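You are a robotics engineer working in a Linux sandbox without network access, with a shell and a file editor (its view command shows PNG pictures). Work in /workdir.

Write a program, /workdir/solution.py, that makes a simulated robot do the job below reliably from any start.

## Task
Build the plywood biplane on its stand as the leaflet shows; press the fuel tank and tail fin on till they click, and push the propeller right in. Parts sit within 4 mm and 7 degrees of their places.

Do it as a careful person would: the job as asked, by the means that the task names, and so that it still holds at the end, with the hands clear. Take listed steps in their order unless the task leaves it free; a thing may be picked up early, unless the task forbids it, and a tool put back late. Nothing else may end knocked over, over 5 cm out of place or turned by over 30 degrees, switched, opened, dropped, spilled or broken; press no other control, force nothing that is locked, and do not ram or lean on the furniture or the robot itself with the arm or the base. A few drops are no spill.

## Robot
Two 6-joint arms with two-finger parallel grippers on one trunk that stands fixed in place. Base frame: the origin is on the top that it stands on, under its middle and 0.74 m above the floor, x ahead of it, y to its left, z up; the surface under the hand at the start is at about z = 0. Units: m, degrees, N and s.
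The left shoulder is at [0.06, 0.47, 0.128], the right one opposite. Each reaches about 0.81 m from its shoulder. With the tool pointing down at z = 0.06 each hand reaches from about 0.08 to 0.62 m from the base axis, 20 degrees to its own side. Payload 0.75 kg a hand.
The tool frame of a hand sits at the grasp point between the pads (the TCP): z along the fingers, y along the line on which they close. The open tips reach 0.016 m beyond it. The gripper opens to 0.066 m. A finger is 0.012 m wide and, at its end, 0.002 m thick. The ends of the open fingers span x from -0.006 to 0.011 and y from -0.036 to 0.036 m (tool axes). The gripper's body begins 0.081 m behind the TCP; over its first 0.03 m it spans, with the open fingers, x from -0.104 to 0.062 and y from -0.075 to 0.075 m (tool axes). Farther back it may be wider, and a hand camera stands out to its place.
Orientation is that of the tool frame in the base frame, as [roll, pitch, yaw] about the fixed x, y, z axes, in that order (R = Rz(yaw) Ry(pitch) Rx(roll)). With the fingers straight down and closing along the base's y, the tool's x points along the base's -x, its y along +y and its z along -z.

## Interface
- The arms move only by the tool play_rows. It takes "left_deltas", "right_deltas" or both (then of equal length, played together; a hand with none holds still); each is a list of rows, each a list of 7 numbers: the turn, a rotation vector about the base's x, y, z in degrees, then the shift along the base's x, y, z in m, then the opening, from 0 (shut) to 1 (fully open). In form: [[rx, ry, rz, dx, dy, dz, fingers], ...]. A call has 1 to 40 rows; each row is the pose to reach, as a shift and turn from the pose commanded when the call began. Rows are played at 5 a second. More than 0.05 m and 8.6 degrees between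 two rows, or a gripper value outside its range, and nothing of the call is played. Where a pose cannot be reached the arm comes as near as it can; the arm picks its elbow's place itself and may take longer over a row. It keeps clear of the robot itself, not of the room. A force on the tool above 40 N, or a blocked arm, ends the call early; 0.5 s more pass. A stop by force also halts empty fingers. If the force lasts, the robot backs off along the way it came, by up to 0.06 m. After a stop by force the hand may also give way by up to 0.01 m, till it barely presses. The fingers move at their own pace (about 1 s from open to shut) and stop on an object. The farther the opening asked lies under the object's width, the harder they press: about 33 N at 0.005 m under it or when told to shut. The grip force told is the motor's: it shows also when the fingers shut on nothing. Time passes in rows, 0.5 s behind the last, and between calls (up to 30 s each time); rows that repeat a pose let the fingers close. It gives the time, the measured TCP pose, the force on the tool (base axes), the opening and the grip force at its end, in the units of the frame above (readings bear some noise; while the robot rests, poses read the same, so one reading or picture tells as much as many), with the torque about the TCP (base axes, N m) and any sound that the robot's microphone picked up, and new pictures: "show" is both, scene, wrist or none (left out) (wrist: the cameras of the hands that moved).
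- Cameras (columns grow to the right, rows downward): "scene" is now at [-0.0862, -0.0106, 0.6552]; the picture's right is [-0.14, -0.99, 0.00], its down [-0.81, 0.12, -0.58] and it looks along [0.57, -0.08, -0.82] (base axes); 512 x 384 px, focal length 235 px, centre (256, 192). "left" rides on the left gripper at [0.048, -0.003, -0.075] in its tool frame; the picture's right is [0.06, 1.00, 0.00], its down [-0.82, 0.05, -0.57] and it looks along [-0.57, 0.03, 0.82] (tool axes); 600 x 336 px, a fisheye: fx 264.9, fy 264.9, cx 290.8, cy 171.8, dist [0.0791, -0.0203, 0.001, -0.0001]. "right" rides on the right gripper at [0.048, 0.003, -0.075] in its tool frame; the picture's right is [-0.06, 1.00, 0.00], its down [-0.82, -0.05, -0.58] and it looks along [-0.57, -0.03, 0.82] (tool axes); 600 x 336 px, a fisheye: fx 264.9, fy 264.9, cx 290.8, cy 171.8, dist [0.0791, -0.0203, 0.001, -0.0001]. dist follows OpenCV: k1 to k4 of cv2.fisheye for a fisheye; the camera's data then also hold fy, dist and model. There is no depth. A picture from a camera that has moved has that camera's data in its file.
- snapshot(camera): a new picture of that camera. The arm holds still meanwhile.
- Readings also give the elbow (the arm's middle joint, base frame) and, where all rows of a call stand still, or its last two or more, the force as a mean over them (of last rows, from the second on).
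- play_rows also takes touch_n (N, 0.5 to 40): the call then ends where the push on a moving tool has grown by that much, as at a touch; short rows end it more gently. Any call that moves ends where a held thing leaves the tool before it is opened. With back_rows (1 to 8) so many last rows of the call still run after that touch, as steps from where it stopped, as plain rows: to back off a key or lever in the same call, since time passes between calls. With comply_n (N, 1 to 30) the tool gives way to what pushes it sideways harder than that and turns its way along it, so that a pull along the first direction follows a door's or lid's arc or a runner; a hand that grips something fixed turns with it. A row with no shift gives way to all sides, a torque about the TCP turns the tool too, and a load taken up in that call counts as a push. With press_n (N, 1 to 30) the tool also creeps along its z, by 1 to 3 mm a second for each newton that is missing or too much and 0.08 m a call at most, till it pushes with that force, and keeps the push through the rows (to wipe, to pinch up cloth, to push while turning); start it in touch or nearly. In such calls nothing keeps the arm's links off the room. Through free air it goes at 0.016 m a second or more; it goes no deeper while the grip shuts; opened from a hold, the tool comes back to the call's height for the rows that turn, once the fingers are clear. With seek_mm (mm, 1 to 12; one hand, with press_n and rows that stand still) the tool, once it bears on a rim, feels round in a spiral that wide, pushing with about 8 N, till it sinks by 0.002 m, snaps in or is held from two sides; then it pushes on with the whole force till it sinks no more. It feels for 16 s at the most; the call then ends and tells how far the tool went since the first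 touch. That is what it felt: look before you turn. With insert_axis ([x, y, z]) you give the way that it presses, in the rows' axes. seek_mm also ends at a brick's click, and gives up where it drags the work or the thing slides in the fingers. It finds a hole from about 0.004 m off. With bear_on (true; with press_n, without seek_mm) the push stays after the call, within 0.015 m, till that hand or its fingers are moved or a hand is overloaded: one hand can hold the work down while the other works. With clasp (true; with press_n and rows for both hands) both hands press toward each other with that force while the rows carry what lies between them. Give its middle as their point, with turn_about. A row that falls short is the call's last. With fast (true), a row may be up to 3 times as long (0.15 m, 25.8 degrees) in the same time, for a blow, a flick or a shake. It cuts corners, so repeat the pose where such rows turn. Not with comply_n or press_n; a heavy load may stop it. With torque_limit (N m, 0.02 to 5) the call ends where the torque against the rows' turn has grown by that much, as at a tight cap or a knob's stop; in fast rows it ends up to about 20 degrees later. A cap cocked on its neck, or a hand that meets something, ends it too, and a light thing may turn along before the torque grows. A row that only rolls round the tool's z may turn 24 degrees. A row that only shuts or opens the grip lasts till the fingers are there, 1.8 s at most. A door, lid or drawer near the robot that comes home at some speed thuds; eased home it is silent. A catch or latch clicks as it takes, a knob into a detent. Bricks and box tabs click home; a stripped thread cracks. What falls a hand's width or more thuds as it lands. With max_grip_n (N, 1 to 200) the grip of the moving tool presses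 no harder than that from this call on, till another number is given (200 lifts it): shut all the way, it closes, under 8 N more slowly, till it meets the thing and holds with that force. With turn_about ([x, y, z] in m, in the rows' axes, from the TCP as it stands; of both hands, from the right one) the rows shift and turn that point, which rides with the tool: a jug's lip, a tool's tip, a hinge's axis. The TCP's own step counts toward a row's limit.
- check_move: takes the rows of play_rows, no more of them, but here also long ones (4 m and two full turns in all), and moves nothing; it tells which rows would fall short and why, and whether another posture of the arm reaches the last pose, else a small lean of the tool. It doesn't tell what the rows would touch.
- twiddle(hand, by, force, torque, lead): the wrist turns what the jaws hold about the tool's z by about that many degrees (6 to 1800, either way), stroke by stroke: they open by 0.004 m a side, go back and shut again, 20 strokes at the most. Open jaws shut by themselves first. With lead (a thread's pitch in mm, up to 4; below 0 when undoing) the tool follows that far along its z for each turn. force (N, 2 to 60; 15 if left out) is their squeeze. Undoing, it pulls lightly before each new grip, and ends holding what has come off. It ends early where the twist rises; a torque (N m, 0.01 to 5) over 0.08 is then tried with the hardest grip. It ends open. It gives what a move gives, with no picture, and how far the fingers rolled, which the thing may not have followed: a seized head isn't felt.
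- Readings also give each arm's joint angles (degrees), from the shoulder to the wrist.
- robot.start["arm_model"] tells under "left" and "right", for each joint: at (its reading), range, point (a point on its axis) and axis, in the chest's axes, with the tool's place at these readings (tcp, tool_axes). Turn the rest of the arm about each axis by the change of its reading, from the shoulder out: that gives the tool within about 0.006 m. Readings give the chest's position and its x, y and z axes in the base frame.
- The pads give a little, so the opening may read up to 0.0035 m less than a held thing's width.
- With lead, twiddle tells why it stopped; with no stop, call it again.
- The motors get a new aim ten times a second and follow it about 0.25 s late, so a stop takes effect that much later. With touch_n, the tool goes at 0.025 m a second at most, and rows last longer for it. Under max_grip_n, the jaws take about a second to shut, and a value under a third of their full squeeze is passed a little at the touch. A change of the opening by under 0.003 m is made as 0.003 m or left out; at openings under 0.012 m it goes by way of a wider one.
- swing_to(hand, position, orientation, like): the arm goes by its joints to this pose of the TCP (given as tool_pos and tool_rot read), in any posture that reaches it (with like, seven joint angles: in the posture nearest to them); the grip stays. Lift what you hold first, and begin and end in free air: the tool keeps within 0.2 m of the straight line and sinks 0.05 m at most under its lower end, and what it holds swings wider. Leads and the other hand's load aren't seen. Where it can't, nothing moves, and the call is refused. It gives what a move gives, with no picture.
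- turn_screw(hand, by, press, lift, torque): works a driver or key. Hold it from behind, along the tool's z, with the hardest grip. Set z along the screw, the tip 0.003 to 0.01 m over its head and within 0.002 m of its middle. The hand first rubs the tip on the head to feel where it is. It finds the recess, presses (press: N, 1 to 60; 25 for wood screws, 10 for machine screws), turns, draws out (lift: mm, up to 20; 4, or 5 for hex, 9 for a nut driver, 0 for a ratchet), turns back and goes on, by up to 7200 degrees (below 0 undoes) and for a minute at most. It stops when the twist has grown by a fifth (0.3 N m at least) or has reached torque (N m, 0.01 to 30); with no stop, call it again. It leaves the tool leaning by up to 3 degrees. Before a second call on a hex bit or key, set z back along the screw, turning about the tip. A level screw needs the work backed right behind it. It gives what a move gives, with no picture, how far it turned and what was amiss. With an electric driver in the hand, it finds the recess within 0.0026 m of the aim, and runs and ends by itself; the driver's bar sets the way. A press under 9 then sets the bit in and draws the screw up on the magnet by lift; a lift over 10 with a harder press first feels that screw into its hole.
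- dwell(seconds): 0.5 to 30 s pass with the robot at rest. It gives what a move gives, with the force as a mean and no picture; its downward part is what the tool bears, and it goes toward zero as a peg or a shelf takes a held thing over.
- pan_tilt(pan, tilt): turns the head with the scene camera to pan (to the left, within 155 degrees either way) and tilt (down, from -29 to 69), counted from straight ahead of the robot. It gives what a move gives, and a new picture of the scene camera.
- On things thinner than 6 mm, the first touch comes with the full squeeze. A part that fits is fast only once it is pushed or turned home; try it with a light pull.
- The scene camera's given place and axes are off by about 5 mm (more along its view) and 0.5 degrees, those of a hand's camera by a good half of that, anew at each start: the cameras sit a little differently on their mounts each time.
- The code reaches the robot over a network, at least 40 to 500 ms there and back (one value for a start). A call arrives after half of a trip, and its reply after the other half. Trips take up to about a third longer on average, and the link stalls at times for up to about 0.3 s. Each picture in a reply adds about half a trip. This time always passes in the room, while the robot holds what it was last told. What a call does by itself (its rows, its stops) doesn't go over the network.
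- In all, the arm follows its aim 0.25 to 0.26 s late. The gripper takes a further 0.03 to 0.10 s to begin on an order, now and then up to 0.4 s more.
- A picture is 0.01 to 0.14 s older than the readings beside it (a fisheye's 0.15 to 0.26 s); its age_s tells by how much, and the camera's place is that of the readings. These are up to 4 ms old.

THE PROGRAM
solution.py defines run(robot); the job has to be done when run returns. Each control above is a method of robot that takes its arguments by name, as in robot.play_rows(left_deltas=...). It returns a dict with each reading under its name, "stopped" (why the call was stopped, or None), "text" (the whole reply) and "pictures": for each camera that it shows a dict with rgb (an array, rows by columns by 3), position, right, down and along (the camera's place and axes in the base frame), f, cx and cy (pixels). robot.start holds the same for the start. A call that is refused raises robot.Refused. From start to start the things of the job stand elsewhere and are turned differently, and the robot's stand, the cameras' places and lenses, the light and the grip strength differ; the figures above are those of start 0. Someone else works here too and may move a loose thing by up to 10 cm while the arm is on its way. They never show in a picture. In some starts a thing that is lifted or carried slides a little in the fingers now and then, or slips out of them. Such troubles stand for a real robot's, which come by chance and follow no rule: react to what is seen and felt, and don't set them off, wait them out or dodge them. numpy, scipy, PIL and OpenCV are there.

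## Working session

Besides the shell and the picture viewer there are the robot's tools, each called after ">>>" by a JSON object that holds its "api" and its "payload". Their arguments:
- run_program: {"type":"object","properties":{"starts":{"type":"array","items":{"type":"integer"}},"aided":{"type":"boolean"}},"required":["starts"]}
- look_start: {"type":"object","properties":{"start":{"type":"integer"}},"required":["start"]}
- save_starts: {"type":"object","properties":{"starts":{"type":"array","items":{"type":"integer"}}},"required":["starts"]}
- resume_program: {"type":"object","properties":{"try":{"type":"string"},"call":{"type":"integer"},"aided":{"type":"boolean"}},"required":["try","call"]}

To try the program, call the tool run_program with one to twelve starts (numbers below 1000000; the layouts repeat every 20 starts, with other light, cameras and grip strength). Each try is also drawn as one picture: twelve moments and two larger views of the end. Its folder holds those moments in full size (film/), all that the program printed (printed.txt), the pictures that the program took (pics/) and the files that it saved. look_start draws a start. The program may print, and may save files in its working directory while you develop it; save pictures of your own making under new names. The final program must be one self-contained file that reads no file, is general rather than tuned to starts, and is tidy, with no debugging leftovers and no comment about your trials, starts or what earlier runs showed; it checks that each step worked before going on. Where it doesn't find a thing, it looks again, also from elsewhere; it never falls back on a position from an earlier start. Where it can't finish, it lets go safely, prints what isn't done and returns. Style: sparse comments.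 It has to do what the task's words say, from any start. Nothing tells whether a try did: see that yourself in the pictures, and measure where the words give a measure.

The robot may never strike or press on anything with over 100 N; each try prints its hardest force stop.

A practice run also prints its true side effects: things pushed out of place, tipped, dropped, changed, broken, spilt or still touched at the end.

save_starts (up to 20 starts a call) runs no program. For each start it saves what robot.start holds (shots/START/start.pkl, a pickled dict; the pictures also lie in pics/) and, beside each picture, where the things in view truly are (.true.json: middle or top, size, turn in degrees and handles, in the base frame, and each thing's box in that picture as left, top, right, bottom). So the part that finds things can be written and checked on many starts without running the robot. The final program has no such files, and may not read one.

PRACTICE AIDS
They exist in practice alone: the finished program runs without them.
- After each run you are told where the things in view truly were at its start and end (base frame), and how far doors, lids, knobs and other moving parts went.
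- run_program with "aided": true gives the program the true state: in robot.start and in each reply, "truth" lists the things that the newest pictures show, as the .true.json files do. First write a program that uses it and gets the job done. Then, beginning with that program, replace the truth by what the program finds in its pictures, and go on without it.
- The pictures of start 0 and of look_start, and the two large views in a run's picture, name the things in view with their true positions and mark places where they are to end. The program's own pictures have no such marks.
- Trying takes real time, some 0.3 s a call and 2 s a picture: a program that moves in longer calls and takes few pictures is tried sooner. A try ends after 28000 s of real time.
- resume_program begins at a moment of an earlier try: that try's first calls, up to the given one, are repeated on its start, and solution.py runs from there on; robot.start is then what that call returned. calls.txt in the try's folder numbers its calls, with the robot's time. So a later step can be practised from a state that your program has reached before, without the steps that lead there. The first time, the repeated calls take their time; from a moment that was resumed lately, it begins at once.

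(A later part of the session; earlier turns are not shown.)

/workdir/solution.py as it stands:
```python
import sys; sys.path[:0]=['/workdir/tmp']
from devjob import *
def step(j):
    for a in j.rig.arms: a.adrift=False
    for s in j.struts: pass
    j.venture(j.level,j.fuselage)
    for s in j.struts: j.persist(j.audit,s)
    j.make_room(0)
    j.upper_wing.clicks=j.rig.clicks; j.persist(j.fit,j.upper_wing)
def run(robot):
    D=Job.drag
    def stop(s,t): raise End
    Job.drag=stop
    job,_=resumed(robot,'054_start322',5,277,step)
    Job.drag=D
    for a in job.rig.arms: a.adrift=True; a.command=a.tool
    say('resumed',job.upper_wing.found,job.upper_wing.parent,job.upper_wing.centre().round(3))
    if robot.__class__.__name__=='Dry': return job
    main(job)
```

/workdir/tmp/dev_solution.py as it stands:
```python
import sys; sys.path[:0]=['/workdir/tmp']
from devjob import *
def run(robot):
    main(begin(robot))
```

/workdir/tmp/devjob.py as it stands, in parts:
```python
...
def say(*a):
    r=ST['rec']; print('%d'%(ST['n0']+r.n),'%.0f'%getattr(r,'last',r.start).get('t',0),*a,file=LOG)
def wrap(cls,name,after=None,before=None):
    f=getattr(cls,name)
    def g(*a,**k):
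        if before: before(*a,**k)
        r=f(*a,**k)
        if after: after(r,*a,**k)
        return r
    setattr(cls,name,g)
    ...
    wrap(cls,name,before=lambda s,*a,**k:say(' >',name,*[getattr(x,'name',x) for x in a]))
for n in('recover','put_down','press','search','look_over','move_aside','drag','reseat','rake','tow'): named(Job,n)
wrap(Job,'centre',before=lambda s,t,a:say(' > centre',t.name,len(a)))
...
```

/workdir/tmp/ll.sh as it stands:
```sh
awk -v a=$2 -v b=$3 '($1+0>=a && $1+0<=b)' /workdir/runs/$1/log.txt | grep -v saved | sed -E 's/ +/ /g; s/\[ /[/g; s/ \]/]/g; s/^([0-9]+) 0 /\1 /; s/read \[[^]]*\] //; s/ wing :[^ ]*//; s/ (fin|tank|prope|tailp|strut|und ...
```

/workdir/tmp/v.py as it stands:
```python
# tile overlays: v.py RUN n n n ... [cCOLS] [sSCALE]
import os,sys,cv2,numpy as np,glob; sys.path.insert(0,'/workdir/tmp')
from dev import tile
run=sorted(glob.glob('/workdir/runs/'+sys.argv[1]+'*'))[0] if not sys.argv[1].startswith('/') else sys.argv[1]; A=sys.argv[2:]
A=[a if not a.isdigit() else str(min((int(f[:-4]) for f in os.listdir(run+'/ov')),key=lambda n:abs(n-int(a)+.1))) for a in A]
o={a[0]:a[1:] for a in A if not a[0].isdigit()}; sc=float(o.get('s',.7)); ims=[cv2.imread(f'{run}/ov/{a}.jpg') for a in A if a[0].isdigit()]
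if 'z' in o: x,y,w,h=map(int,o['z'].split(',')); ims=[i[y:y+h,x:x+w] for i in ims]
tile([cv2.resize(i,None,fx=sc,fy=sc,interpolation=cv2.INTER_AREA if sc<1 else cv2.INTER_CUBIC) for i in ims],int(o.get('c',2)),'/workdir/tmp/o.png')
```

```bash
cd /workdir; W=150 bash tmp/ll.sh 055_start322 277 330 | tail -60 | head -50
```

```text
277 look stand:0.96/60 fusel:0.92/13 lower:0.80/56 fusel:0.82/37 *upper:0.82/204
277 601 resumed True None [0.41 0.36 0.]
280 look stand:0.91/65 lower:0.89/44 fusel:0.83/21 *upper:0.85/165
280 > drag upper wing
280 > rake upper wing [0.06 1. -0.] [0.02 0.01 0. -0. -0. -0.12]
282 look *upper:0.87/216
285 look *upper:0.82/187
291 look stand:0.71/37
291 identify upper wing True [426. 361. 4.] [0. -0.02 1.] z [-0. -0. 1.]
293 look *upper:0.87/155
293 > drag upper wing
293 > tow <g_plan.Planner object at 0x7fa9b579f980> [(<e_arm.Arm object at 0x7fa9b4e2fe00>, <g_plan.Grip object at 0x7fa9b48ed780>), (<e_arm.Arm objec
296 look *upper:0.87/200
298 look *upper:0.93/240
308 look
308 identify upper wing True [438. 407. 7.] [-0.01 -0.04 1.] z [-0. 0. 1.]
310 look stand:0.66/48 lower:0.59/42 fusel:0.21/36 *upper:0.82/167
310 plan upper wing 0.4 bold [('left', 48, [0.0, 0.0, 3.0], [0.0, 0.0, -1.0])]
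313 look *upper:0.94/202
315 look *upper:0.97/217
318 717 took upper wing w 46.7 [0.6 0. 0.8 0. -0.1 0.4]
320 look *upper:0.86/227
320 plan upper wing 0.0 bold [('left', 48, [0.0, -0.0, 4.0], [0.0, 0.0, -1.0])]
321 723 !! play_rows stopped in row 5 (left hand): the held thing left the tool; the commanded pose is now the measured one
321 723 TROUBLE a move ended early: stopped in row 5 (left hand): the held thing left the tool; the commanded pose is now the measured one
321 723 > recover upper wing
322 724 > search upper wing
325 731 look stand:0.86/39 fusel:0.97/73 lower:0.98/28 fusel:0.85/73
325 731 leaflet True [529. 92.]
328 look
328 identify upper wing True [435. 407. 5.] [-0. -0.03 1.] z [-0. 0. 1.]
330 look stand:0.94/48 fusel:0.87/13 lower:0.83/46 fusel:0.71/36 *upper:0.82/167
330 plan upper wing 0.9 [('left', 48, [0.0, 0.0, 3.0], [0.0, 0.0, -1.0])]
```

```bash
cd /workdir; rm -rf src_055; cp -r src src_055; sed -i "s/'reseat','rake','tow'/'reseat'/" tmp/devjob.py; cat >> tmp/devjob.py <<'EOF'
wrap(Job,'rake',lambda r,s,t,a,w:r and say(' > raked',(w*1e3).round()))
wrap(Job,'tow',lambda r,s,t,a,w:r and say(' > towed',(w*1e3).round()))
EOF
cp tmp/dev_solution.py solution.py; rm -rf /tmp/w/*; rm -f runs/04[6-9]_*/state_*.pkl runs/04[6-9]_*/calls.pkl; df -h . | tail -1
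```

```text
/dev/vda        252G   29G   53G  35% /
```

>>> {"api": "run_program", "payload": {"starts": [341,342,343,344,345,346,347,348,349,350,351,352]}}

```text
start 341: the program ran to its end; ended at 1107 s after 425 calls; force stops 0; side effects: none; picture: runs/056_start341/film.png
truly, at the start (base frame, m): biplane stand middle [0.328, 0.07, 0.041], turned -101.0 degrees; undercarriage middle [0.294, -0.165, 0.04], turned -83.0 degrees; lower wing middle [0.33, 0.356, 0.028], turned -94.0 degrees; fuselage middle [0.167, -0.164, 0.035], turned -166.0 degrees; wing strut middle [0.307, -0.246, 0.036], turned -83.0 degrees; wing strut middle [0.312, -0.284, 0.036], turned -83.0 degrees; upper wing middle [0.403, 0.35, 0.028], turned -94.0 degrees; tailplane middle [0.265, 0.433, 0.028], turned -94.0 degrees; propeller middle [0.332, -0.318, 0.043], turned 7.0 degrees; fuel tank middle [0.194, 0.308, 0.007], turned 14.0 degrees; tail fin middle [0.17, 0.223, 0.006], turned -116.0 degrees; fuselage parts board middle [0.35, -0.224, 0.025], turned -83.0 degrees; biplane leaflet middle [0.602, 0.047, 0.133], turned -93.0 degrees; wing parts board middle [0.335, 0.355, 0.013], turned -94.0 degrees
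truly, at the end (base frame, m): biplane stand middle [0.326, 0.07, 0.041], turned -100.0 degrees; undercarriage middle [0.301, 0.075, 0.043], turned -100.0 degrees; lower wing middle [0.301, 0.075, 0.063], turned -101.0 degrees; fuselage middle [0.329, 0.07, 0.101], turned -100.0 degrees; wing strut middle [0.286, -0.002, 0.092], turned -101.0 degrees; wing strut middle [0.315, 0.151, 0.092], turned -101.0 degrees; upper wing middle [0.301, 0.075, 0.121], turned -100.0 degrees; tailplane middle [0.396, 0.058, 0.095], turned -100.0 degrees; propeller middle [0.252, 0.084, 0.086], turned -101.0 degrees; fuel tank middle [0.301, 0.075, 0.131], turned 80.0 degrees; tail fin middle [0.398, 0.058, 0.12], turned -99.0 degrees; wing parts board middle [0.335, 0.355, 0.013], turned -94.0 degrees; fuselage parts board middle [0.35, -0.224, 0.025], turned -82.0 degrees; biplane leaflet middle [0.602, 0.047, 0.133], turned -93.0 degrees
done 10

start 342: the program ran to its end; ended at 1023 s after 363 calls; force stops 0; side effects: none; picture: runs/056_start342/film.png
truly, at the start (base frame, m): biplane stand middle [0.299, 0.051, 0.041], turned 159.0 degrees; undercarriage middle [0.118, -0.034, 0.036], turned -122.0 degrees; lower wing middle [0.281, 0.391, 0.028], turned -93.0 degrees; fuselage middle [0.322, -0.239, 0.051], turned -178.0 degrees; wing strut middle [0.225, -0.273, 0.036], turned -88.0 degrees; wing strut middle [0.226, -0.311, 0.036], turned -88.0 degrees; upper wing middle [0.354, 0.388, 0.028], turned -93.0 degrees; tailplane middle [0.213, 0.467, 0.028], turned -93.0 degrees; propeller middle [0.243, -0.347, 0.043], turned 2.0 degrees; fuel tank middle [0.168, 0.298, 0.015], turned -94.0 degrees; tail fin middle [0.166, 0.157, 0.006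], turned 32.0 degrees; biplane leaflet middle [0.524, 0.098, 0.133], turned -93.0 degrees; wing parts board middle [0.286, 0.391, 0.013], turned -93.0 degrees; fuselage parts board middle [0.27, -0.256, 0.025], turned -88.0 degrees
truly, at the end (base frame, m): biplane stand middle [0.305, 0.029, 0.041], turned 152.0 degrees; undercarriage middle [0.317, 0.052, 0.044], turned 152.0 degrees; lower wing middle [0.288, -0.265, 0.019], turned -86.0 degrees; fuselage middle [0.402, -0.162, 0.018], turned -137.0 degrees; wing strut middle [-0.065, -0.269, 0.003], turned -131.0 degrees; wing strut middle [0.467, -0.243, 0.018], turned -150.0 degrees; upper wing middle [0.354, 0.388, 0.028], turned -93.0 degrees; tailplane middle [0.213, 0.467, 0.028], turned -93.0 degrees; propeller middle [0.243, -0.347, 0.043], turned 2.0 degrees; fuel tank middle [0.168, 0.298, 0.015], turned -94.0 degrees; tail fin middle [0.166, 0.157, 0.006], turned 32.0 degrees; wing parts board middle [0.286, 0.391, 0.013], turned -93.0 degrees; fuselage parts board middle [0.27, -0.256, 0.025], turned -88.0 degrees; biplane leaflet middle [0.524, 0.098, 0.133], turned -93.0 degrees
ist(self.fit, thing)
    ~~~~~~~~~~~~^^^^^^^^^^^^^^^^^
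  File "/workdir/src/i_job.py", line 664, in persist
    raise Trouble('giving up on the %s' % thing.name)
a_kin.Trouble: giving up on the strut

done 4

start 343: the program ran to its end; ended at 1343 s after 571 calls; force stops 0; side effects: none; picture: runs/056_start343/film.png
truly, at the start (base frame, m): biplane stand middle [0.305, 0.044, 0.041], turned 93.0 degrees; undercarriage middle [0.153, -0.343, 0.036], turned 90.0 degrees; lower wing middle [0.27, 0.344, 0.028], turned -108.0 degrees; fuselage middle [0.14, -0.102, 0.035], turned 177.0 degrees; wing strut middle [0.24, -0.277, 0.036], turned -91.0 degrees; wing strut middle [0.24, -0.315, 0.036], turned -91.0 degrees; upper wing middle [0.339, 0.322, 0.028], turned -108.0 degrees; tailplane middle [0.224, 0.435, 0.028], turned -108.0 degrees; propeller middle [0.256, -0.351, 0.043], turned -1.0 degrees; fuel tank middle [0.157, 0.367, 0.007], turned 52.0 degrees; tail fin middle [0.21, 0.198, 0.006], turned 143.0 degrees; wing parts board middle [0.274, 0.343, 0.013], turned -108.0 degrees; biplane leaflet middle [0.546, 0.076, 0.133], turned -92.0 degrees; fuselage parts board middle [0.287, -0.261, 0.025], turned -91.0 degrees
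truly, at the end (base frame, m): biplane stand middle [0.303, 0.042, 0.041], turned 92.0 degrees; undercarriage middle [0.329, 0.043, 0.043], turned -88.0 degrees; lower wing middle [0.329, 0.043, 0.063], turned -88.0 degrees; fuselage middle [0.301, 0.041, 0.101], turned 93.0 degrees; wing strut middle [0.327, 0.121, 0.092], turned 92.0 degrees; wing strut middle [0.332, -0.035, 0.092], turned -88.0 degrees; upper wing middle [0.329, 0.043, 0.121], turned -88.0 degrees; tailplane middle [0.232, 0.038, 0.095], turned -87.0 degrees; propeller middle [0.379, 0.045, 0.086], turned 92.0 degrees; fuel tank middle [0.329, 0.043, 0.131], turned 93.0 degrees; tail fin middle [0.231, 0.038, 0.12], turned 93.0 degrees; wing parts board middle [0.275, 0.342, 0.013], turned -108.0 degrees; fuselage parts board middle [0.285, -0.262, 0.025], turned -91.0 degrees; biplane leaflet middle [0.546, 0.076, 0.133], turned -92.0 degrees
done 10

start 344: the program ran to its end; ended at 1068 s after 501 calls; force stops 0; side effects: none; picture: runs/056_start344/film.png
truly, at the start (base frame, m): biplane stand middle [0.248, -0.054, 0.041], turned -91.0 degrees; undercarriage middle [0.252, -0.292, 0.04], turned -86.0 degrees; lower wing middle [0.291, 0.18, 0.028], turned -86.0 degrees; fuselage middle [0.251, -0.171, 0.035], turned -72.0 degrees; wing strut middle [0.26, -0.374, 0.036], turned -86.0 degrees; wing strut middle [0.262, -0.412, 0.036], turned -86.0 degrees; upper wing middle [0.364, 0.185, 0.028], turned -86.0 degrees; tailplane middle [0.216, 0.248, 0.028], turned -86.0 degrees; propeller middle [0.281, -0.447, 0.043], turned 4.0 degrees; fuel tank middle [0.222, 0.154, 0.023], turned 4.0 degrees; tail fin middle [0.127, 0.126, 0.006], turned -52.0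 degrees; wing parts board middle [0.296, 0.181, 0.013], turned -86.0 degrees; biplane leaflet middle [0.568, -0.005, 0.133], turned -89.0 degrees; fuselage parts board middle [0.304, -0.355, 0.025], turned -86.0 degrees
truly, at the end (base frame, m): biplane stand middle [0.248, -0.056, 0.041], turned -90.0 degrees; undercarriage middle [0.222, -0.056, 0.043], turned -90.0 degrees; lower wing middle [0.222, -0.056, 0.063], turned -90.0 degrees; fuselage middle [0.25, -0.055, 0.101], turned -89.0 degrees; wing strut middle [0.222, -0.134, 0.092], turned -90.0 degrees; wing strut middle [0.222, 0.022, 0.092], turned -90.0 degrees; upper wing middle [0.222, -0.056, 0.121], turned -90.0 degrees; tailplane middle [0.318, -0.054, 0.095], turned -89.0 degrees; propeller middle [0.172, -0.057, 0.086], turned -88.0 degrees; fuel tank middle [0.222, -0.056, 0.131], turned -89.0 degrees; tail fin middle [0.32, -0.054, 0.12], turned -89.0 degrees; fuselage parts board middle [0.304, -0.355, 0.025], turned -86.0 degrees; wing parts board middle [0.296, 0.181, 0.013], turned -86.0 degrees; biplane leaflet middle [0.568, -0.005, 0.133], turned -89.0 degrees
done 10

start 345: the program ran to its end; ended at 1032 s after 480 calls; force stops 0; side effects: none; picture: runs/056_start345/film.png
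truly, at the start (base frame, m): biplane stand middle [0.318, -0.022, 0.041], turned 159.0 degrees; undercarriage middle [0.301, -0.227, 0.04], turned -95.0 degrees; lower wing middle [0.341, 0.3, 0.028], turned -91.0 degrees; fuselage middle [0.396, -0.286, 0.051], turned 175.0 degrees; wing strut middle [0.296, -0.309, 0.036], turned -95.0 degrees; wing strut middle [0.292, -0.346, 0.036], turned -95.0 degrees; upper wing middle [0.414, 0.298, 0.028], turned -91.0 degrees; tailplane middle [0.272, 0.374, 0.028], turned -91.0 degrees; propeller middle [0.305, -0.384, 0.043], turned -5.0 degrees; fuel tank middle [0.274, 0.211, 0.023], turned -106.0 degrees; tail fin middle [0.363, 0.132, 0.006], turned -140.0 degrees; fuselage parts board middle [0.343, -0.297, 0.025], turned -95.0 degrees; wing parts board middle [0.346, 0.3, 0.013], turned -91.0 degrees; biplane leaflet middle [0.585, 0.051, 0.133], turned -86.0 degrees
truly, at the end (base frame, m): biplane stand middle [0.315, -0.027, 0.041], turned 160.0 degrees; undercarriage middle [0.323, -0.002, 0.043], turned -20.0 degrees; lower wing middle [0.323, -0.002, 0.063], turned -20.0 degrees; fuselage middle [0.314, -0.029, 0.101], turned 161.0 degrees; wing strut middle [0.25, 0.024, 0.092], turned -19.0 degrees; wing strut middle [0.396, -0.028, 0.092], turned -20.0 degrees; upper wing middle [0.323, -0.002, 0.121], turned -20.0 degrees; tailplane middle [0.292, -0.094, 0.095], turned 160.0 degrees; propeller middle [0.339, 0.045, 0.086], turned 161.0 degrees; fuel tank middle [0.323, -0.002, 0.131], turned 161.0 degrees; tail fin middle [0.291, -0.095, 0.12], turned 161.0 degrees; wing parts board middle [0.346, 0.3, 0.013], turned -91.0 degrees; fuselage parts board middle [0.34, -0.297, 0.025], turned -95.0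 degrees; biplane leaflet middle [0.585, 0.051, 0.133], turned -86.0 degrees
done 10

start 346: the program ran to its end; ended at 1050 s after 431 calls; force stops 0; side effects: none; picture: runs/056_start346/film.png
truly, at the start (base frame, m): biplane stand middle [0.301, 0.059, 0.041], turned -69.0 degrees; undercarriage middle [0.055, -0.098, 0.036], turned 94.0 degrees; lower wing middle [0.332, 0.325, 0.028], turned -94.0 degrees; fuselage middle [0.372, -0.19, 0.051], turned -165.0 degrees; wing strut middle [0.286, -0.247, 0.036], turned -75.0 degrees; wing strut middle [0.296, -0.283, 0.036], turned -75.0 degrees; upper wing middle [0.405, 0.321, 0.028], turned -94.0 degrees; tailplane middle [0.266, 0.402, 0.028], turned -94.0 degrees; propeller middle [0.321, -0.314, 0.043], turned 15.0 degrees; fuel tank middle [0.189, 0.376, 0.007], turned 151.0 degrees; tail fin middle [0.196, 0.222, 0.009], turned -153.0 degrees; fuselage parts board middle [0.326, -0.219, 0.025], turned -75.0 degrees; biplane leaflet middle [0.598, 0.066, 0.133], turned -95.0 degrees; wing parts board middle [0.337, 0.325, 0.013], turned -94.0 degrees
truly, at the end (base frame, m): biplane stand middle [0.3, 0.057, 0.041], turned -69.0 degrees; undercarriage middle [0.276, 0.047, 0.043], turned -69.0 degrees; lower wing middle [0.276, 0.047, 0.063], turned -69.0 degrees; fuselage middle [0.302, 0.058, 0.101], turned -68.0 degrees; wing strut middle [0.304, -0.026, 0.092], turned -69.0 degrees; wing strut middle [0.248, 0.12, 0.092], turned -69.0 degrees; upper wing middle [0.276, 0.047, 0.121], turned -69.0 degrees; tailplane middle [0.366, 0.084, 0.095], turned -67.0 degrees; propeller middle [0.23, 0.028, 0.086], turned -67.0 degrees; fuel tank middle [0.276, 0.047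, 0.131], turned 112.0 degrees; tail fin middle [0.367, 0.085, 0.12], turned -68.0 degrees; wing parts board middle [0.337, 0.325, 0.013], turned -94.0 degrees; fuselage parts board middle [0.325, -0.22, 0.025], turned -75.0 degrees; biplane leaflet middle [0.598, 0.066, 0.133], turned -95.0 degrees
done 10

start 347: the program ran to its end; ended at 971 s after 442 calls; force stops 0; side effects: none; picture: runs/056_start347/film.png
truly, at the start (base frame, m): biplane stand middle [0.286, 0.019, 0.041], turned -26.0 degrees; undercarriage middle [0.305, -0.179, 0.04], turned -93.0 degrees; lower wing middle [0.333, 0.362, 0.028], turned -85.0 degrees; fuselage middle [0.402, -0.235, 0.051], turned 177.0 degrees; wing strut middle [0.302, -0.261, 0.036], turned -93.0 degrees; wing strut middle [0.3, -0.299, 0.036], turned -93.0 degrees; upper wing middle [0.406, 0.369, 0.028], turned -85.0 degrees; tailplane middle [0.256, 0.427, 0.028], turned -85.0 degrees; propeller middle [0.314, -0.336, 0.043], turned -3.0 degrees; fuel tank middle [0.191, 0.33, 0.007], turned 92.0 degrees; tail fin middle [0.155, 0.189, 0.006], turned 44.0 degrees; fuselage parts board middle [0.349, -0.248, 0.025], turned -93.0 degrees; biplane leaflet middle [0.596, 0.088, 0.133], turned -92.0 degrees; wing parts board middle [0.338, 0.362, 0.013], turned -85.0 degrees
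truly, at the end (base frame, m): biplane stand middle [0.285, 0.017, 0.041], turned -26.0 degrees; undercarriage middle [0.274, -0.007, 0.043], turned -26.0 degrees; lower wing middle [0.274, -0.007, 0.063], turned -25.0 degrees; fuselage middle [0.287, 0.019, 0.101], turned -26.0 degrees; wing strut middle [0.344, -0.04, 0.092], turned -25.0 degrees; wing strut middle [0.203, 0.027, 0.092], turned -25.0 degrees; upper wing middle [0.274, -0.007, 0.121], turned -25.0 degrees; tailplane middle [0.317, 0.08, 0.095], turned -26.0 degrees; propeller middle [0.252, -0.051, 0.086], turned -26.0 degrees; fuel tank middle [0.274, -0.007, 0.131], turned -26.0 degrees; tail fin middle [0.318, 0.082, 0.12], turned -26.0 degrees; wing parts board middle [0.338, 0.362, 0.013], turned -85.0 degrees; fuselage parts board middle [0.348, -0.249, 0.025], turned -93.0 degrees; biplane leaflet middle [0.596, 0.088, 0.133], turned -92.0 degrees
done 10

start 348: the program ran to its end; ended at 1174 s after 521 calls; force stops 0; side effects: none; picture: runs/056_start348/film.png
truly, at the start (base frame, m): biplane stand middle [0.333, -0.012, 0.041], turned -83.0 degrees; undercarriage middle [0.125, -0.224, 0.036], turned -71.0 degrees; lower wing middle [0.318, 0.303, 0.028], turned -94.0 degrees; fuselage middle [0.16, -0.117, 0.035], turned 93.0 degrees; wing strut middle [0.279, -0.296, 0.036], turned -87.0 degrees; wing strut middle [0.281, -0.334, 0.036], turned -87.0 degrees; upper wing middle [0.391, 0.297, 0.028], turned -94.0 degrees; tailplane middle [0.253, 0.38, 0.028], turned -94.0 degrees; propeller middle [0.3, -0.37, 0.043], turned 3.0 degrees; fuel tank middle [0.277, 0.158, 0.01], turned 87.0 degrees; tail fin middle [0.158, 0.111, 0.006], turned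 142.0 degrees; fuselage parts board middle [0.324, -0.278, 0.025], turned -87.0 degrees; wing parts board middle [0.323, 0.302, 0.013], turned -94.0 degrees; biplane leaflet middle [0.584, -0.013, 0.133], turned -80.0 degrees
truly, at the end (base frame, m): biplane stand middle [0.334, -0.014, 0.041], turned -83.0 degrees; undercarriage middle [0.308, -0.017, 0.043], turned 97.0 degrees; lower wing middle [0.308, -0.017, 0.063], turned -84.0 degrees; fuselage middle [0.336, -0.014, 0.101], turned -84.0 degrees; wing strut middle [0.316, -0.095, 0.092], turned -84.0 degrees; wing strut middle [0.299, 0.06, 0.092], turned -84.0 degrees; upper wing middle [0.308, -0.017, 0.121], turned -84.0 degrees; tailplane middle [0.404, -0.006, 0.095], turned -85.0 degrees; propeller middle [0.259, -0.023, 0.086], turned -84.0 degrees; fuel tank middle [0.308, -0.017, 0.131], turned 97.0 degrees; tail fin middle [0.406, -0.006, 0.12], turned -84.0 degrees; wing parts board middle [0.323, 0.302, 0.013], turned -94.0 degrees; fuselage parts board middle [0.323, -0.278, 0.025], turned -87.0 degrees; biplane leaflet middle [0.584, -0.013, 0.133], turned -80.0 degrees
done 10

start 349: the program ran to its end; ended at 955 s after 444 calls; force stops 0; side effects: none; picture: runs/056_start349/film.png
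truly, at the start (base frame, m): biplane stand middle [0.295, -0.093, 0.041], turned -166.0 degrees; undercarriage middle [0.28, -0.281, 0.04], turned -93.0 degrees; lower wing middle [0.274, 0.274, 0.028], turned -66.0 degrees; fuselage middle [0.377, -0.336, 0.051], turned 177.0 degrees; wing strut middle [0.278, -0.363, 0.036], turned -93.0 degrees; wing strut middle [0.276, -0.401, 0.036], turned -93.0 degrees; upper wing middle [0.34, 0.304, 0.028], turned -66.0 degrees; tailplane middle [0.179, 0.311, 0.028], turned -66.0 degrees; propeller middle [0.291, -0.438, 0.043], turned -3.0 degrees; fuel tank middle [0.359, 0.067, 0.007], turned 67.0 degrees; tail fin middle [0.242, 0.053, 0.006], turned 68.0 degrees; biplane leaflet middle [0.59, -0.08, 0.133], turned -86.0 degrees; wing parts board middle [0.278, 0.276, 0.013], turned -66.0 degrees; fuselage parts board middle [0.325, -0.349, 0.025], turned -93.0 degrees
truly, at the end (base frame, m): biplane stand middle [0.295, -0.093, 0.041], turned -166.0 degrees; undercarriage middle [0.289, -0.068, 0.043], turned 14.0 degrees; lower wing middle [0.289, -0.068, 0.063], turned -167.0 degrees; fuselage middle [0.296, -0.095, 0.101], turned -166.0 degrees; wing strut middle [0.212, -0.085, 0.092], turned 13.0 degrees; wing strut middle [0.365, -0.05, 0.092], turned -167.0 degrees; upper wing middle [0.289, -0.068, 0.121], turned -167.0 degrees; tailplane middle [0.312, -0.162, 0.095], turned -168.0 degrees; propeller middle [0.277, -0.019, 0.086], turned -166.0 degrees; fuel tank middle [0.289, -0.068, 0.131], turned 14.0 degrees; tail fin middle [0.312, -0.163, 0.12], turned -166.0 degrees; fuselage parts board middle [0.324, -0.349, 0.025], turned -93.0 degrees; wing parts board middle [0.278, 0.276, 0.013],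 turned -66.0 degrees; biplane leaflet middle [0.59, -0.08, 0.133], turned -86.0 degrees
done 10

start 350: the program ran to its end; ended at 1308 s after 474 calls; force stops 0; side effects: none; picture: runs/056_start350/film.png
truly, at the start (base frame, m): biplane stand middle [0.301, -0.08, 0.041], turned -122.0 degrees; undercarriage middle [0.302, -0.284, 0.04], turned -91.0 degrees; lower wing middle [0.327, 0.207, 0.028], turned -95.0 degrees; fuselage middle [0.358, -0.539, 0.035], turned -101.0 degrees; wing strut middle [0.302, -0.366, 0.036], turned -91.0 degrees; wing strut middle [0.301, -0.404, 0.036], turned -91.0 degrees; upper wing middle [0.4, 0.201, 0.028], turned -95.0 degrees; tailplane middle [0.262, 0.284, 0.028], turned -95.0 degrees; propeller middle [0.316, -0.441, 0.043], turned -1.0 degrees; fuel tank middle [0.161, 0.301, 0.007], turned 143.0 degrees; tail fin middle [0.177, 0.168, 0.006], turned 131.0 degrees; wing parts board middle [0.332, 0.207, 0.013], turned -95.0 degrees; fuselage parts board middle [0.348, -0.351, 0.025], turned -91.0 degrees; biplane leaflet middle [0.576, -0.014, 0.133], turned -89.0 degrees
truly, at the end (base frame, m): biplane stand middle [0.3, -0.081, 0.041], turned -121.0 degrees; undercarriage middle [0.278, -0.067, 0.043], turned 59.0 degrees; lower wing middle [0.278, -0.067, 0.063], turned -122.0 degrees; fuselage middle [0.303, -0.082, 0.101], turned -122.0 degrees; wing strut middle [0.237, -0.134, 0.092], turned 58.0 degrees; wing strut middle [0.319, -0.001, 0.092], turned -122.0 degrees; upper wing middle [0.278, -0.067, 0.121], turned -122.0 degrees; tailplane middle [0.361, -0.119, 0.095], turned -121.0 degrees; propeller middle [0.236, -0.041, 0.086], turned -121.0 degrees; fuel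 tank middle [0.278, -0.067, 0.131], turned -122.0 degrees; tail fin middle [0.362, -0.119, 0.12], turned -122.0 degrees; fuselage parts board middle [0.347, -0.351, 0.025], turned -91.0 degrees; wing parts board middle [0.332, 0.207, 0.013], turned -95.0 degrees; biplane leaflet middle [0.576, -0.014, 0.133], turned -89.0 degrees
done 10

start 351: the program ran to its end; ended at 1124 s after 452 calls; force stops 0; side effects: none; picture: runs/056_start351/film.png
truly, at the start (base frame, m): biplane stand middle [0.25, -0.059, 0.041], turned 41.0 degrees; undercarriage middle [0.237, -0.274, 0.04], turned -89.0 degrees; lower wing middle [0.278, 0.279, 0.028], turned -89.0 degrees; fuselage middle [0.122, -0.28, 0.035], turned -22.0 degrees; wing strut middle [0.241, -0.356, 0.036], turned -89.0 degrees; wing strut middle [0.241, -0.394, 0.036], turned -89.0 degrees; upper wing middle [0.351, 0.28, 0.028], turned -89.0 degrees; tailplane middle [0.206, 0.35, 0.028], turned -89.0 degrees; propeller middle [0.258, -0.43, 0.043], turned 1.0 degrees; fuel tank middle [0.11, 0.3, 0.007], turned -13.0 degrees; tail fin middle [0.133, 0.154, 0.006], turned -50.0 degrees; biplane leaflet middle [0.52, -0.042, 0.133], turned -86.0 degrees; fuselage parts board middle [0.286, -0.339, 0.025], turned -89.0 degrees; wing parts board middle [0.283, 0.279, 0.013], turned -89.0 degrees
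truly, at the end (base frame, m): biplane stand middle [0.249, -0.061, 0.041], turned 40.0 degrees; undercarriage middle [0.265, -0.08, 0.043], turned 40.0 degrees; lower wing middle [0.265, -0.08, 0.063], turned 42.0 degrees; fuselage middle [0.247, -0.059, 0.101], turned 41.0 degrees; wing strut middle [0.324, -0.028, 0.092], turned 42.0 degrees; wing strut middle [0.207, -0.132, 0.092], turned -138.0 degrees; upper wing middle [0.265, -0.08, 0.121], turned 42.0 degrees; tailplane middle [0.202, -0.007, 0.095], turned 41.0 degrees; propeller middle [0.298, -0.118, 0.086], turned 42.0 degrees; fuel tank middle [0.265, -0.08, 0.131], turned -140.0 degrees; tail fin middle [0.201, -0.006, 0.12], turned 41.0 degrees; fuselage parts board middle [0.285, -0.341, 0.025], turned -89.0 degrees; wing parts board middle [0.283, 0.279, 0.013], turned -89.0 degrees; biplane leaflet middle [0.52, -0.042, 0.133], turned -86.0 degrees
done 9

start 352: the program ran to its end; ended at 849 s after 400 calls; force stops 0; side effects: none; picture: runs/056_start352/film.png
truly, at the start (base frame, m): biplane stand middle [0.292, 0.022, 0.041], turned 15.0 degrees; undercarriage middle [0.288, -0.181, 0.04], turned -87.0 degrees; lower wing middle [0.336, 0.332, 0.028], turned -92.0 degrees; fuselage middle [0.391, -0.225, 0.051], turned -177.0 degrees; wing strut middle [0.295, -0.262, 0.036], turned -87.0 degrees; wing strut middle [0.297, -0.3, 0.036], turned -87.0 degrees; upper wing middle [0.409, 0.33, 0.028], turned -92.0 degrees; tailplane middle [0.267, 0.406, 0.028], turned -92.0 degrees; propeller middle [0.315, -0.336, 0.043], turned 3.0 degrees; fuel tank middle [0.197, 0.368, 0.007], turned -17.0 degrees; tail fin middle [0.231, 0.185, 0.006], turned 16.0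 degrees; fuselage parts board middle [0.34, -0.244, 0.025], turned -87.0 degrees; wing parts board middle [0.341, 0.332, 0.013], turned -92.0 degrees; biplane leaflet middle [0.591, 0.094, 0.133], turned -96.0 degrees
truly, at the end (base frame, m): biplane stand middle [0.291, 0.021, 0.041], turned 15.0 degrees; undercarriage middle [0.298, -0.004, 0.043], turned 15.0 degrees; lower wing middle [0.298, -0.005, 0.063], turned 15.0 degrees; fuselage middle [0.29, 0.023, 0.101], turned 15.0 degrees; wing strut middle [0.373, 0.016, 0.092], turned 15.0 degrees; wing strut middle [0.223, -0.025, 0.092], turned -165.0 degrees; upper wing middle [0.298, -0.004, 0.121], turned 15.0 degrees; tailplane middle [0.273, 0.09, 0.095], turned 16.0 degrees; propeller middle [0.311, -0.053, 0.086], turned 16.0 degrees; fuel tank middle [0.298, -0.004, 0.131], turned -165.0 degrees; tail fin middle [0.272, 0.091, 0.12], turned 16.0 degrees; wing parts board middle [0.341, 0.332, 0.013], turned -92.0 degrees; fuselage parts board middle [0.338, -0.244, 0.025], turned -87.0 degrees; biplane leaflet middle [0.591, 0.094, 0.133], turned -96.0 degrees
done 10
```

```bash
cd /workdir; for r in runs/056_*; do echo "== ${r: -3}: $(grep -E 'TROUBLE| > |!!' $r/log.txt | grep -v 'heard: snap$' | awk '$1>45' | grep -v 'recover\|look_over\|TROUBLE a move' | sed -E 's/^([0-9]+) [0-9]+ +/\1 /' | cut -c1-52 | head -14 | tr '\n' '|')"; done; grep -n "saved" runs/056_start342/log.txt
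```

```text
== 341: 275 > withdraw tank |387 > withdraw propeller |
== 342: 196 TROUBLE the strut has turned in the fingers|206 TROUBLE the lower wing is not where it should be|215 TROUBLE the lower wing is not where it should be|222 > put_down right|229 > drag strut|234 TROUBLE the strut is not where it should be|251 TROUBLE the lower wing is not where it should be|258 > put_down right|278 TROUBLE the lower wing is not where it should be|285 > put_down right|306 TROUBLE the lower wing is not where it should be|315 TROUBLE the lower wing is not where it should be|324 TROUBLE the lower wing is not where it should be|331 > put_down right|
== 343: 175 TROUBLE the strut has turned in the fingers|213 > withdraw strut |295 > drag tank|307 > towed [-40. -69.   0.   0.   0.   0.]|363 !! play_rows stopped in row 30 (left hand): the |364 > search tailplane|435 TROUBLE the fuselage is not where it should be|440 > askew tail 4.1 lift 3.6|440 > true_up 8|497 > withdraw propeller |529 > centre fin 52|548 > press propeller (0.3,)|
== 344: 100 > withdraw lower wing |445 > centre fin 52|462 > centre upper wing 48|482 > press propeller (0.3,)|
== 345: 192 > withdraw strut |426 > withdraw propeller |458 > centre fin 52|
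== 346: 74 > move_aside fin|88 > put_down left|
== 347: 91 > withdraw lower wing |274 > withdraw tank |421 > centre fin 52|
== 348: 250 > press upper wing (6,)|264 TROUBLE the upper wing is not home|
== 349: 408 > withdraw propeller |
== 350: 110 > press lower wing (6,)|430 > centre fin 52|451 > press propeller (0.3,)|
== 351: 92 !! play_rows stopped in row 19 (left hand): the h|93 > search lower wing|127 > withdraw lower wing |446 > AUDIT FAILED propeller [ 0.2 -0.6 -0.5  0.8 -0|
== 352: 379 > press propeller (0.3,)|
30:43 0 saved 0 call 43
52:74 0 saved 1 call 74
76:107 0 saved 2 call 107
102:141 0 saved 3 call 141
124:171 0 saved 4 call 171
```

```bash
cd /workdir; W=170 bash tmp/ll.sh 056_start351 415 460 | tail -50
```

```text
415 look *stand:0.96/33 fusel:0.97/40 lower:0.71/52 *fusel:0.72/90 upper:0.88/63 *prope:0.93/90
415 stage [0.5 -1.3 -3.7 0. -0.1 -0.1 -2.] seen [-0. -1.1 -6.] rot [1.1 0.2 0.3] S [244.5 -58.4]
415 sway tail 0.6 lift 0.0
417 look *stand:0.99/18 fusel:0.99/42 lower:0.64/33 *fusel:0.73/62 upper:0.88/62 *prope:0.85/49
417 stage [-0. -1.1 -22. 0. -0. -0. -2.5] seen [-0.3 -1.2 -21.8] rot [0.6 -0. 0.4] S [243.3 -57.5]
417 sway tail 0.5 lift 0.2
421 look *stand:0.79/23 fusel:0.97/42 lower:0.70/34 *fusel:0.77/82 upper:0.77/71 *prope:0.92/55
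424 look stand:0.82/137 lower:0.77/109 *fusel:0.81/54 upper:0.64/143 *prope:0.40/105
424 misfit propeller [1.8 0.7 2.5 2.]
426 look stand:0.85/104 fusel:0.99/79 lower:0.92/105 *fusel:0.81/87 upper:0.75/81 *prope:0.60/88
426 misfit propeller [0.2 0.7 1.5 0.4]
426 DONE propeller [0.2 -0.5 -0.3 0.7 -0.1 0.8] clicks 2
431 look *stand:0.94/170 lower:0.84/82 *fusel:0.78/48 *upper:0.84/145
431 offsets st[0.4 -1.3 -0.1] up[-0.5 0.1 -0.3] ta[-0.4 -0.2 0.] ta[-0.3 -0.1 0.2] fi[-0.5 0. 0.4] pr[-0.1 -0.2 -0.5]
434 look *stand:0.92/114 fusel:1.00/34 *fusel:0.90/77 *upper:0.78/180
434 offsets st[0.1 -1.8 -0.1] up[-0.4 0.4 -0.1] ta[-0.4 0.2 0.2] ta[-0.3 -0.1 0.2] fi[-0.5 0.1 0.4] pr[-0.3 -0.3 -0.1]
436 look stand:0.90/124 lower:0.83/113 *fusel:0.77/50 upper:0.68/137 *prope:0.33/102
436 misfit propeller [0.4 0.5 1.3 0.1]
438 look stand:0.86/89 fusel:1.00/54 lower:0.93/94 *fusel:0.87/63 upper:0.73/80 *prope:0.43/93
438 misfit propeller [0.4 0.5 1.3 0.2]
440 look stand:0.89/93 lower:0.78/117 *fusel:0.81/72 upper:0.61/105 *prope:0.46/80
440 misfit propeller [0.2 0.6 1.2 0.]
442 look stand:0.81/107 lower:0.84/146 *fusel:0.79/67 upper:0.56/178 *prope:0.50/95
442 misfit propeller [0.2 0.6 1.2 0.]
444 look stand:0.86/61 fusel:1.00/132 lower:0.80/120 *fusel:0.83/73 upper:0.68/265 *prope:0.49/81
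444 misfit propeller [0.2 0.7 1.2 0.2]
446 look stand:0.88/87 lower:0.84/112 *fusel:0.80/79 upper:0.68/118 *prope:0.48/81
446 misfit propeller [0.2 0.7 1.2 0.2]
446 > AUDIT FAILED propeller [0.2 -0.6 -0.5 0.8 -0.2 1.2]
449 look stand:0.97/126 fusel:0.96/51 lower:0.81/103 *fusel:0.69/61 upper:0.91/138 *fin:0.87/66
449 misfit fin [0. 0.3 0.6 0.6]
449 audit fin [-0.5 -0.1 0.5 0.1 -0.2 0.7]
449 audit tailplane [-0.3 -0.2 0.3 0.2 0. 0.1]
449 audit tank [-0.2 -0.1 0. 0.4 -0.3 0.2]
449 audit upper wing [-0.2 0.2 -0.3 0.3 -0. 1.4]
449 audit strut [0.1 -2. -0.3 0.3 -0. 1.1]
451 look stand:0.90/18 fusel:0.93/16 *lower:0.92/168 fusel:0.77/109 *strut:0.71/51 upper:0.85/259
451 misfit strut [0.1 0. 0.3 0.]
451 audit strut [-0.2 1.8 -0.3 0.4 -0.2 1.4]
451 audit fuselage [-0.2 -0. -0.1 0.2 -0.1 0.2]
451 audit lower wing [-0.1 -0. -0.2 0.2 0. 1.4]
451 audit undercarriage [-0. 0. -0.1 0.1 0. 0.1]
452 1123 END 9 un[-0. 0. -0.1] lo[-0.1 -0. -0.2] fu[-0.2 -0. -0.1] st[-0.2 1.8 -0.3] st[0.1 -2. -0.2] up[-0.2 0.2 -0.3] ta[-0.2 -0.1 0.] ta[-0.3 -0.2 0.3] fi[-0.5 -0.1 0.
452 1123 cpu 82.445747588 7.346881837000011
```

```bash
cd /workdir; python3 tmp/v.py 056_start351 426 436 444 446 c2 s0.75; W=170 bash tmp/ll.sh 056_start342 171 216
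```

```text
171 look *stand:0.95/23 *lower:0.81/189 fusel:0.89/210 *strut:0.87/97 upper:0.68/63
171 DONE strut [-0.3 1.5 0.1 0.1 -0.4 1.] clicks 0
171 audit strut [-0.3 1.5 0.1 0.1 -0.4 1.]
174 look fusel:0.99/224 *strut:0.96/97
174 plan strut 1.5 [('right', 6, [0.0, 0.0, 54.0], [0.0, 0.5, -0.9])]
177 look *stand:0.92/67 fusel:0.92/152 lower:0.96/30 *strut:0.98/71
179 look *stand:0.96/42 fusel:0.91/135 lower:0.94/22 *strut:0.96/85
183 457 took strut w 5.0 [0. 0.8 0.1 0.1 0. -0.2]
185 look *stand:0.99/35 fusel:0.92/153 *strut:0.73/95
185 plan strut 1.0 [('right', 6, [-0.0, -2.0, 54.0], [-0.0, 0.5, -0.8])]
187 look *stand:0.97/20 *lower:0.94/101 fusel:0.94/186 *strut:0.74/101 upper:0.53/16
187 stage [-2.6 2.6 14. 1. 0. 0. 0.] seen [2.4 3.5 39.5] rot [-4.3 -1.6 0.8] S [300.8 49.2]
189 look *stand:0.94/25 *lower:0.96/126 fusel:0.95/236 *strut:0.79/102
189 stage [-2.6 2.6 14. 1. 0. 0. 0.] seen [-0.9 4.2 16.8] rot [-1.2 -1.6 -0.2] S [300.7 49.2]
191 look *stand:0.86/31 *lower:0.94/164 fusel:0.95/236 *strut:0.78/103
191 stage [-2.6 2.6 4. 1. 0. 0. 0.] seen [-1.7 2.9 3.7] rot [-1.3 -2. -0.2] S [300.8 49.2]
194 look *stand:0.89/30 *lower:0.92/183 fusel:0.92/240 *strut:0.81/102
194 stage [0.6 -0.6 -2.5 1. 0.2 -0.2 -2.] seen [-0.4 1.1 -3.7] rot [0. 2. 0.2] S [299.7 49.9]
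196 look *stand:0.81/30 *lower:0.73/190 fusel:0.71/240 *strut:0.70/78
196 TROUBLE the strut has turned in the fingers
196 > recover strut
198 494 > look_over
200 500 look stand:0.58/30 fusel:0.93/61 lower:0.20/22 fusel:0.08/59 upper:0.92/38
200 500 leaflet True [523. 96.]
200 500 identify stand False [300. 47. 42.] [-0. -0. 1.] z [-0. -0. 1.]
201 503 look stand:0.48/30 fusel:0.94/58 lower:0.19/22 fusel:0.09/56 upper:0.87/39
201 503 leaflet True [522. 95.]
201 503 identify stand False [300. 47. 42.] [-0. -0. 1.] z [-0. -0. 1.]
202 507 look stand:0.46/36 fusel:0.91/54 lower:0.21/26 fusel:0.05/64 upper:0.83/57
202 507 leaflet True [523. 97.]
202 507 identify stand False [300. 47. 42.] [-0. -0. 1.] z [-0. -0. 1.]
203 510 look stand:0.45/35 fusel:0.91/77 lower:0.22/24 fusel:0.08/60 upper:0.95/29
203 510 leaflet True [524. 95.]
203 510 identify stand False [300. 47. 42.] [-0. -0. 1.] z [-0. -0. 1.]
204 look stand:0.10/48 fusel:0.94/81 lower:0.06/42 *strut:0.97/89
204 plan strut 1.0 [('right', 6, [0.0, -0.0, 54.0], [0.0, -0.4, -0.9])]
206 look *stand:0.04/25 *lower:0.10/76 fusel:0.03/196 *strut:0.78/82 upper:0.65/26
206 TROUBLE the lower wing is not where it should be
206 > recover strut
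207 521 > look_over
209 527 look stand:0.51/31 fusel:0.94/60 lower:0.15/21 fusel:0.08/57 upper:0.93/38
209 527 leaflet True [525. 94.]
209 527 identify stand False [301. 46. 42.] [-0. -0. 1.] z [-0. -0. 1.]
210 530 look stand:0.49/31 fusel:0.95/57 lower:0.18/22 fusel:0.09/56 upper:0.90/38
210 530 leaflet True [524. 93.]
210 530 identify stand False [301. 46. 42.] [-0. -0. 1.] z [-0. -0. 1.]
211 534 look stand:0.49/38 fusel:0.94/54 lower:0.24/25 fusel:0.07/67 upper:0.82/55
211 534 leaflet True [526. 94.]
211 534 identify stand False [301. 46. 42.] [-0. -0. 1.] z [-0. -0. 1.]
212 538 look stand:0.47/33 fusel:0.94/76 lower:0.20/24 fusel:0.08/61 upper:0.95/30
212 538 leaflet True [526. 94.]
212 538 identify stand False [301. 46. 42.] [-0. -0. 1.] z [-0. -0. 1.]
213 look stand:0.08/49 fusel:0.95/82 lower:0.05/38 *strut:0.94/78
213 plan strut 0.9 [('right', 6, [0.0, 1.0, 58.0], [0.0, -0.4, -0.9])]
215 look *stand:0.03/25 *lower:0.15/103 fusel:0.06/198 *strut:0.67/76 upper:0.67/23
215 TROUBLE the lower wing is not where it should be
215 > recover strut
216 547 > look_over
```

View /workdir/tmp/o.png

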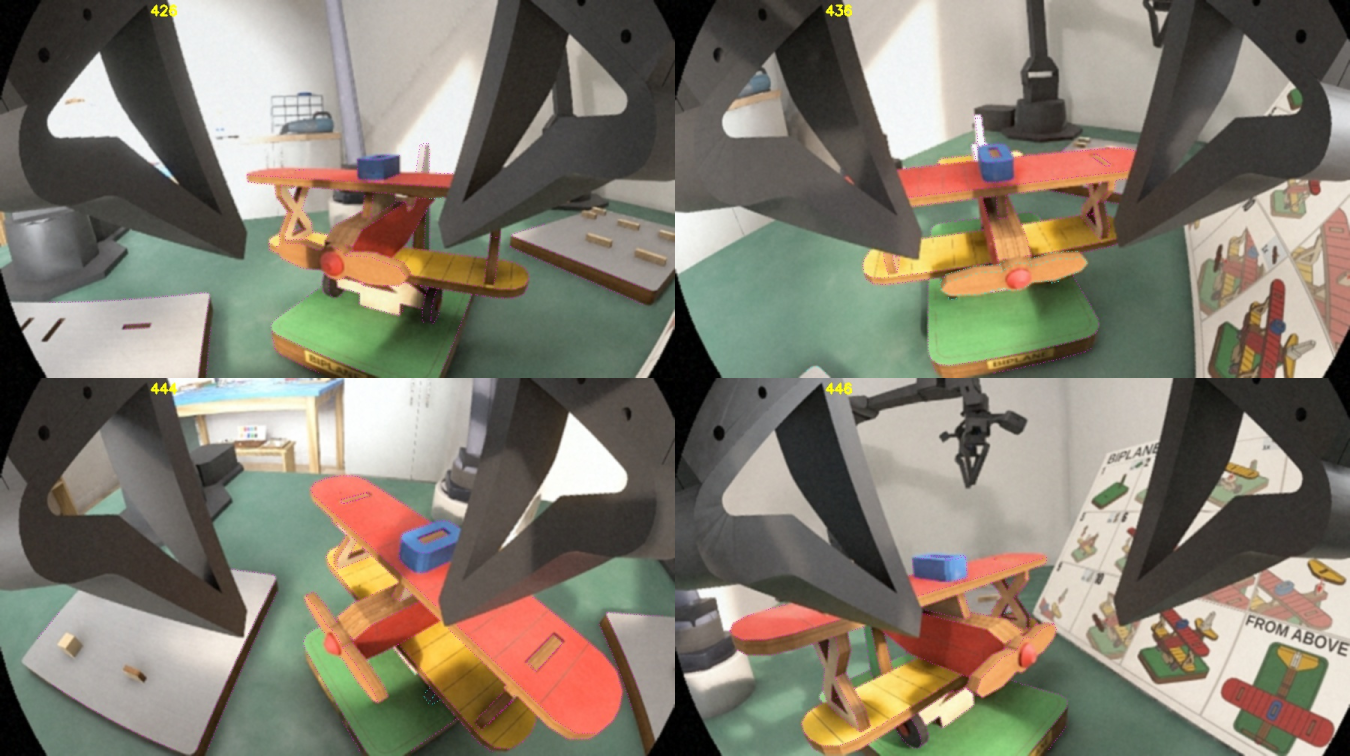

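```bash
cd /workdir; python3 tmp/v.py 056_start342 191 194 196 200 204 206 c2 s0.72; sed -n 190,201p runs/056_start342/calls.txt; W=170 bash tmp/ll.sh 056_start343 160 186
```

```text
190 474.6 s play_rows
191 475.1 s snapshot
192 478.8 s play_rows
193 483.0 s play_rows
194 483.5 s snapshot
195 487.7 s play_rows
196 488.1 s snapshot
197 490.6 s dwell
198 493.6 s play_rows
199 498.2 s play_rows
200 499.7 s pan_tilt
201 502.8 s pan_tilt
161 373 took strut w 34.9 [0.8 0. -0.5 -0.2 0.1 -0.1]
163 look fusel:0.97/139 *strut:0.98/71
163 plan strut 1.9 [('right', 36, [0.0, -0.0, 51.0], [0.5, -0.0, -0.9])]
166 look *stand:0.96/35 *lower:0.88/89 fusel:0.88/193 *strut:0.81/70 upper:0.72/84
166 stage [2.6 2.6 14. 1. 0. 0. 0.] seen [9.5 2.5 35.1] rot [-2.5 -3.9 0.2] S [308.6 41.6]
168 look *stand:0.94/30 *lower:0.98/76 fusel:0.89/181 *strut:0.88/103 upper:0.69/53
168 stage [2.6 2.6 14. 1. 0. 0. 0.] seen [3.7 2.7 19.3] rot [-1.6 1.4 -0.] S [308.7 41.6]
170 look *stand:0.91/26 *lower:0.99/80 fusel:0.85/162 *strut:0.93/94 upper:0.74/43
170 stage [2.6 2.6 4. 1. 0. 0. 0.] seen [5.4 1.5 3.3] rot [-1.6 -0.2 -0.1] S [308.6 41.6]
172 look *stand:0.93/24 *lower:1.00/81 fusel:0.86/164 *strut:0.91/98 upper:0.82/38
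172 stage [2.6 2.6 4. 1. 0. 0. 0.] seen [2. 1.4 4.] rot [-1.2 2.1 0.1] S [308.6 41.7]
175 look *stand:0.85/15 *lower:0.93/108 fusel:0.78/170 *strut:0.87/96 upper:0.83/21
175 TROUBLE the strut has turned in the fingers
175 > recover strut
177 411 > look_over
179 418 look stand:0.89/34 fusel:0.97/56 lower:0.94/29 upper:0.92/32
179 418 leaflet True [551. 74.]
180 look stand:0.92/63 fusel:1.00/95 lower:0.31/44 *strut:0.95/119
180 plan strut 8.9 [('right', 36, [-3.0, 0.0, 58.0], [0.3, -0.0, -1.0]), ('left', 36, [0.0, 0.0, 12.0], [-0.7, 0.0, -0.7])]
182 look *stand:0.96/83 fusel:1.00/112 lower:0.76/104 fusel:0.92/93 *strut:0.94/118
186 look *stand:0.97/103 fusel:0.96/100 lower:0.78/46 fusel:0.96/84 *strut:0.95/179
```

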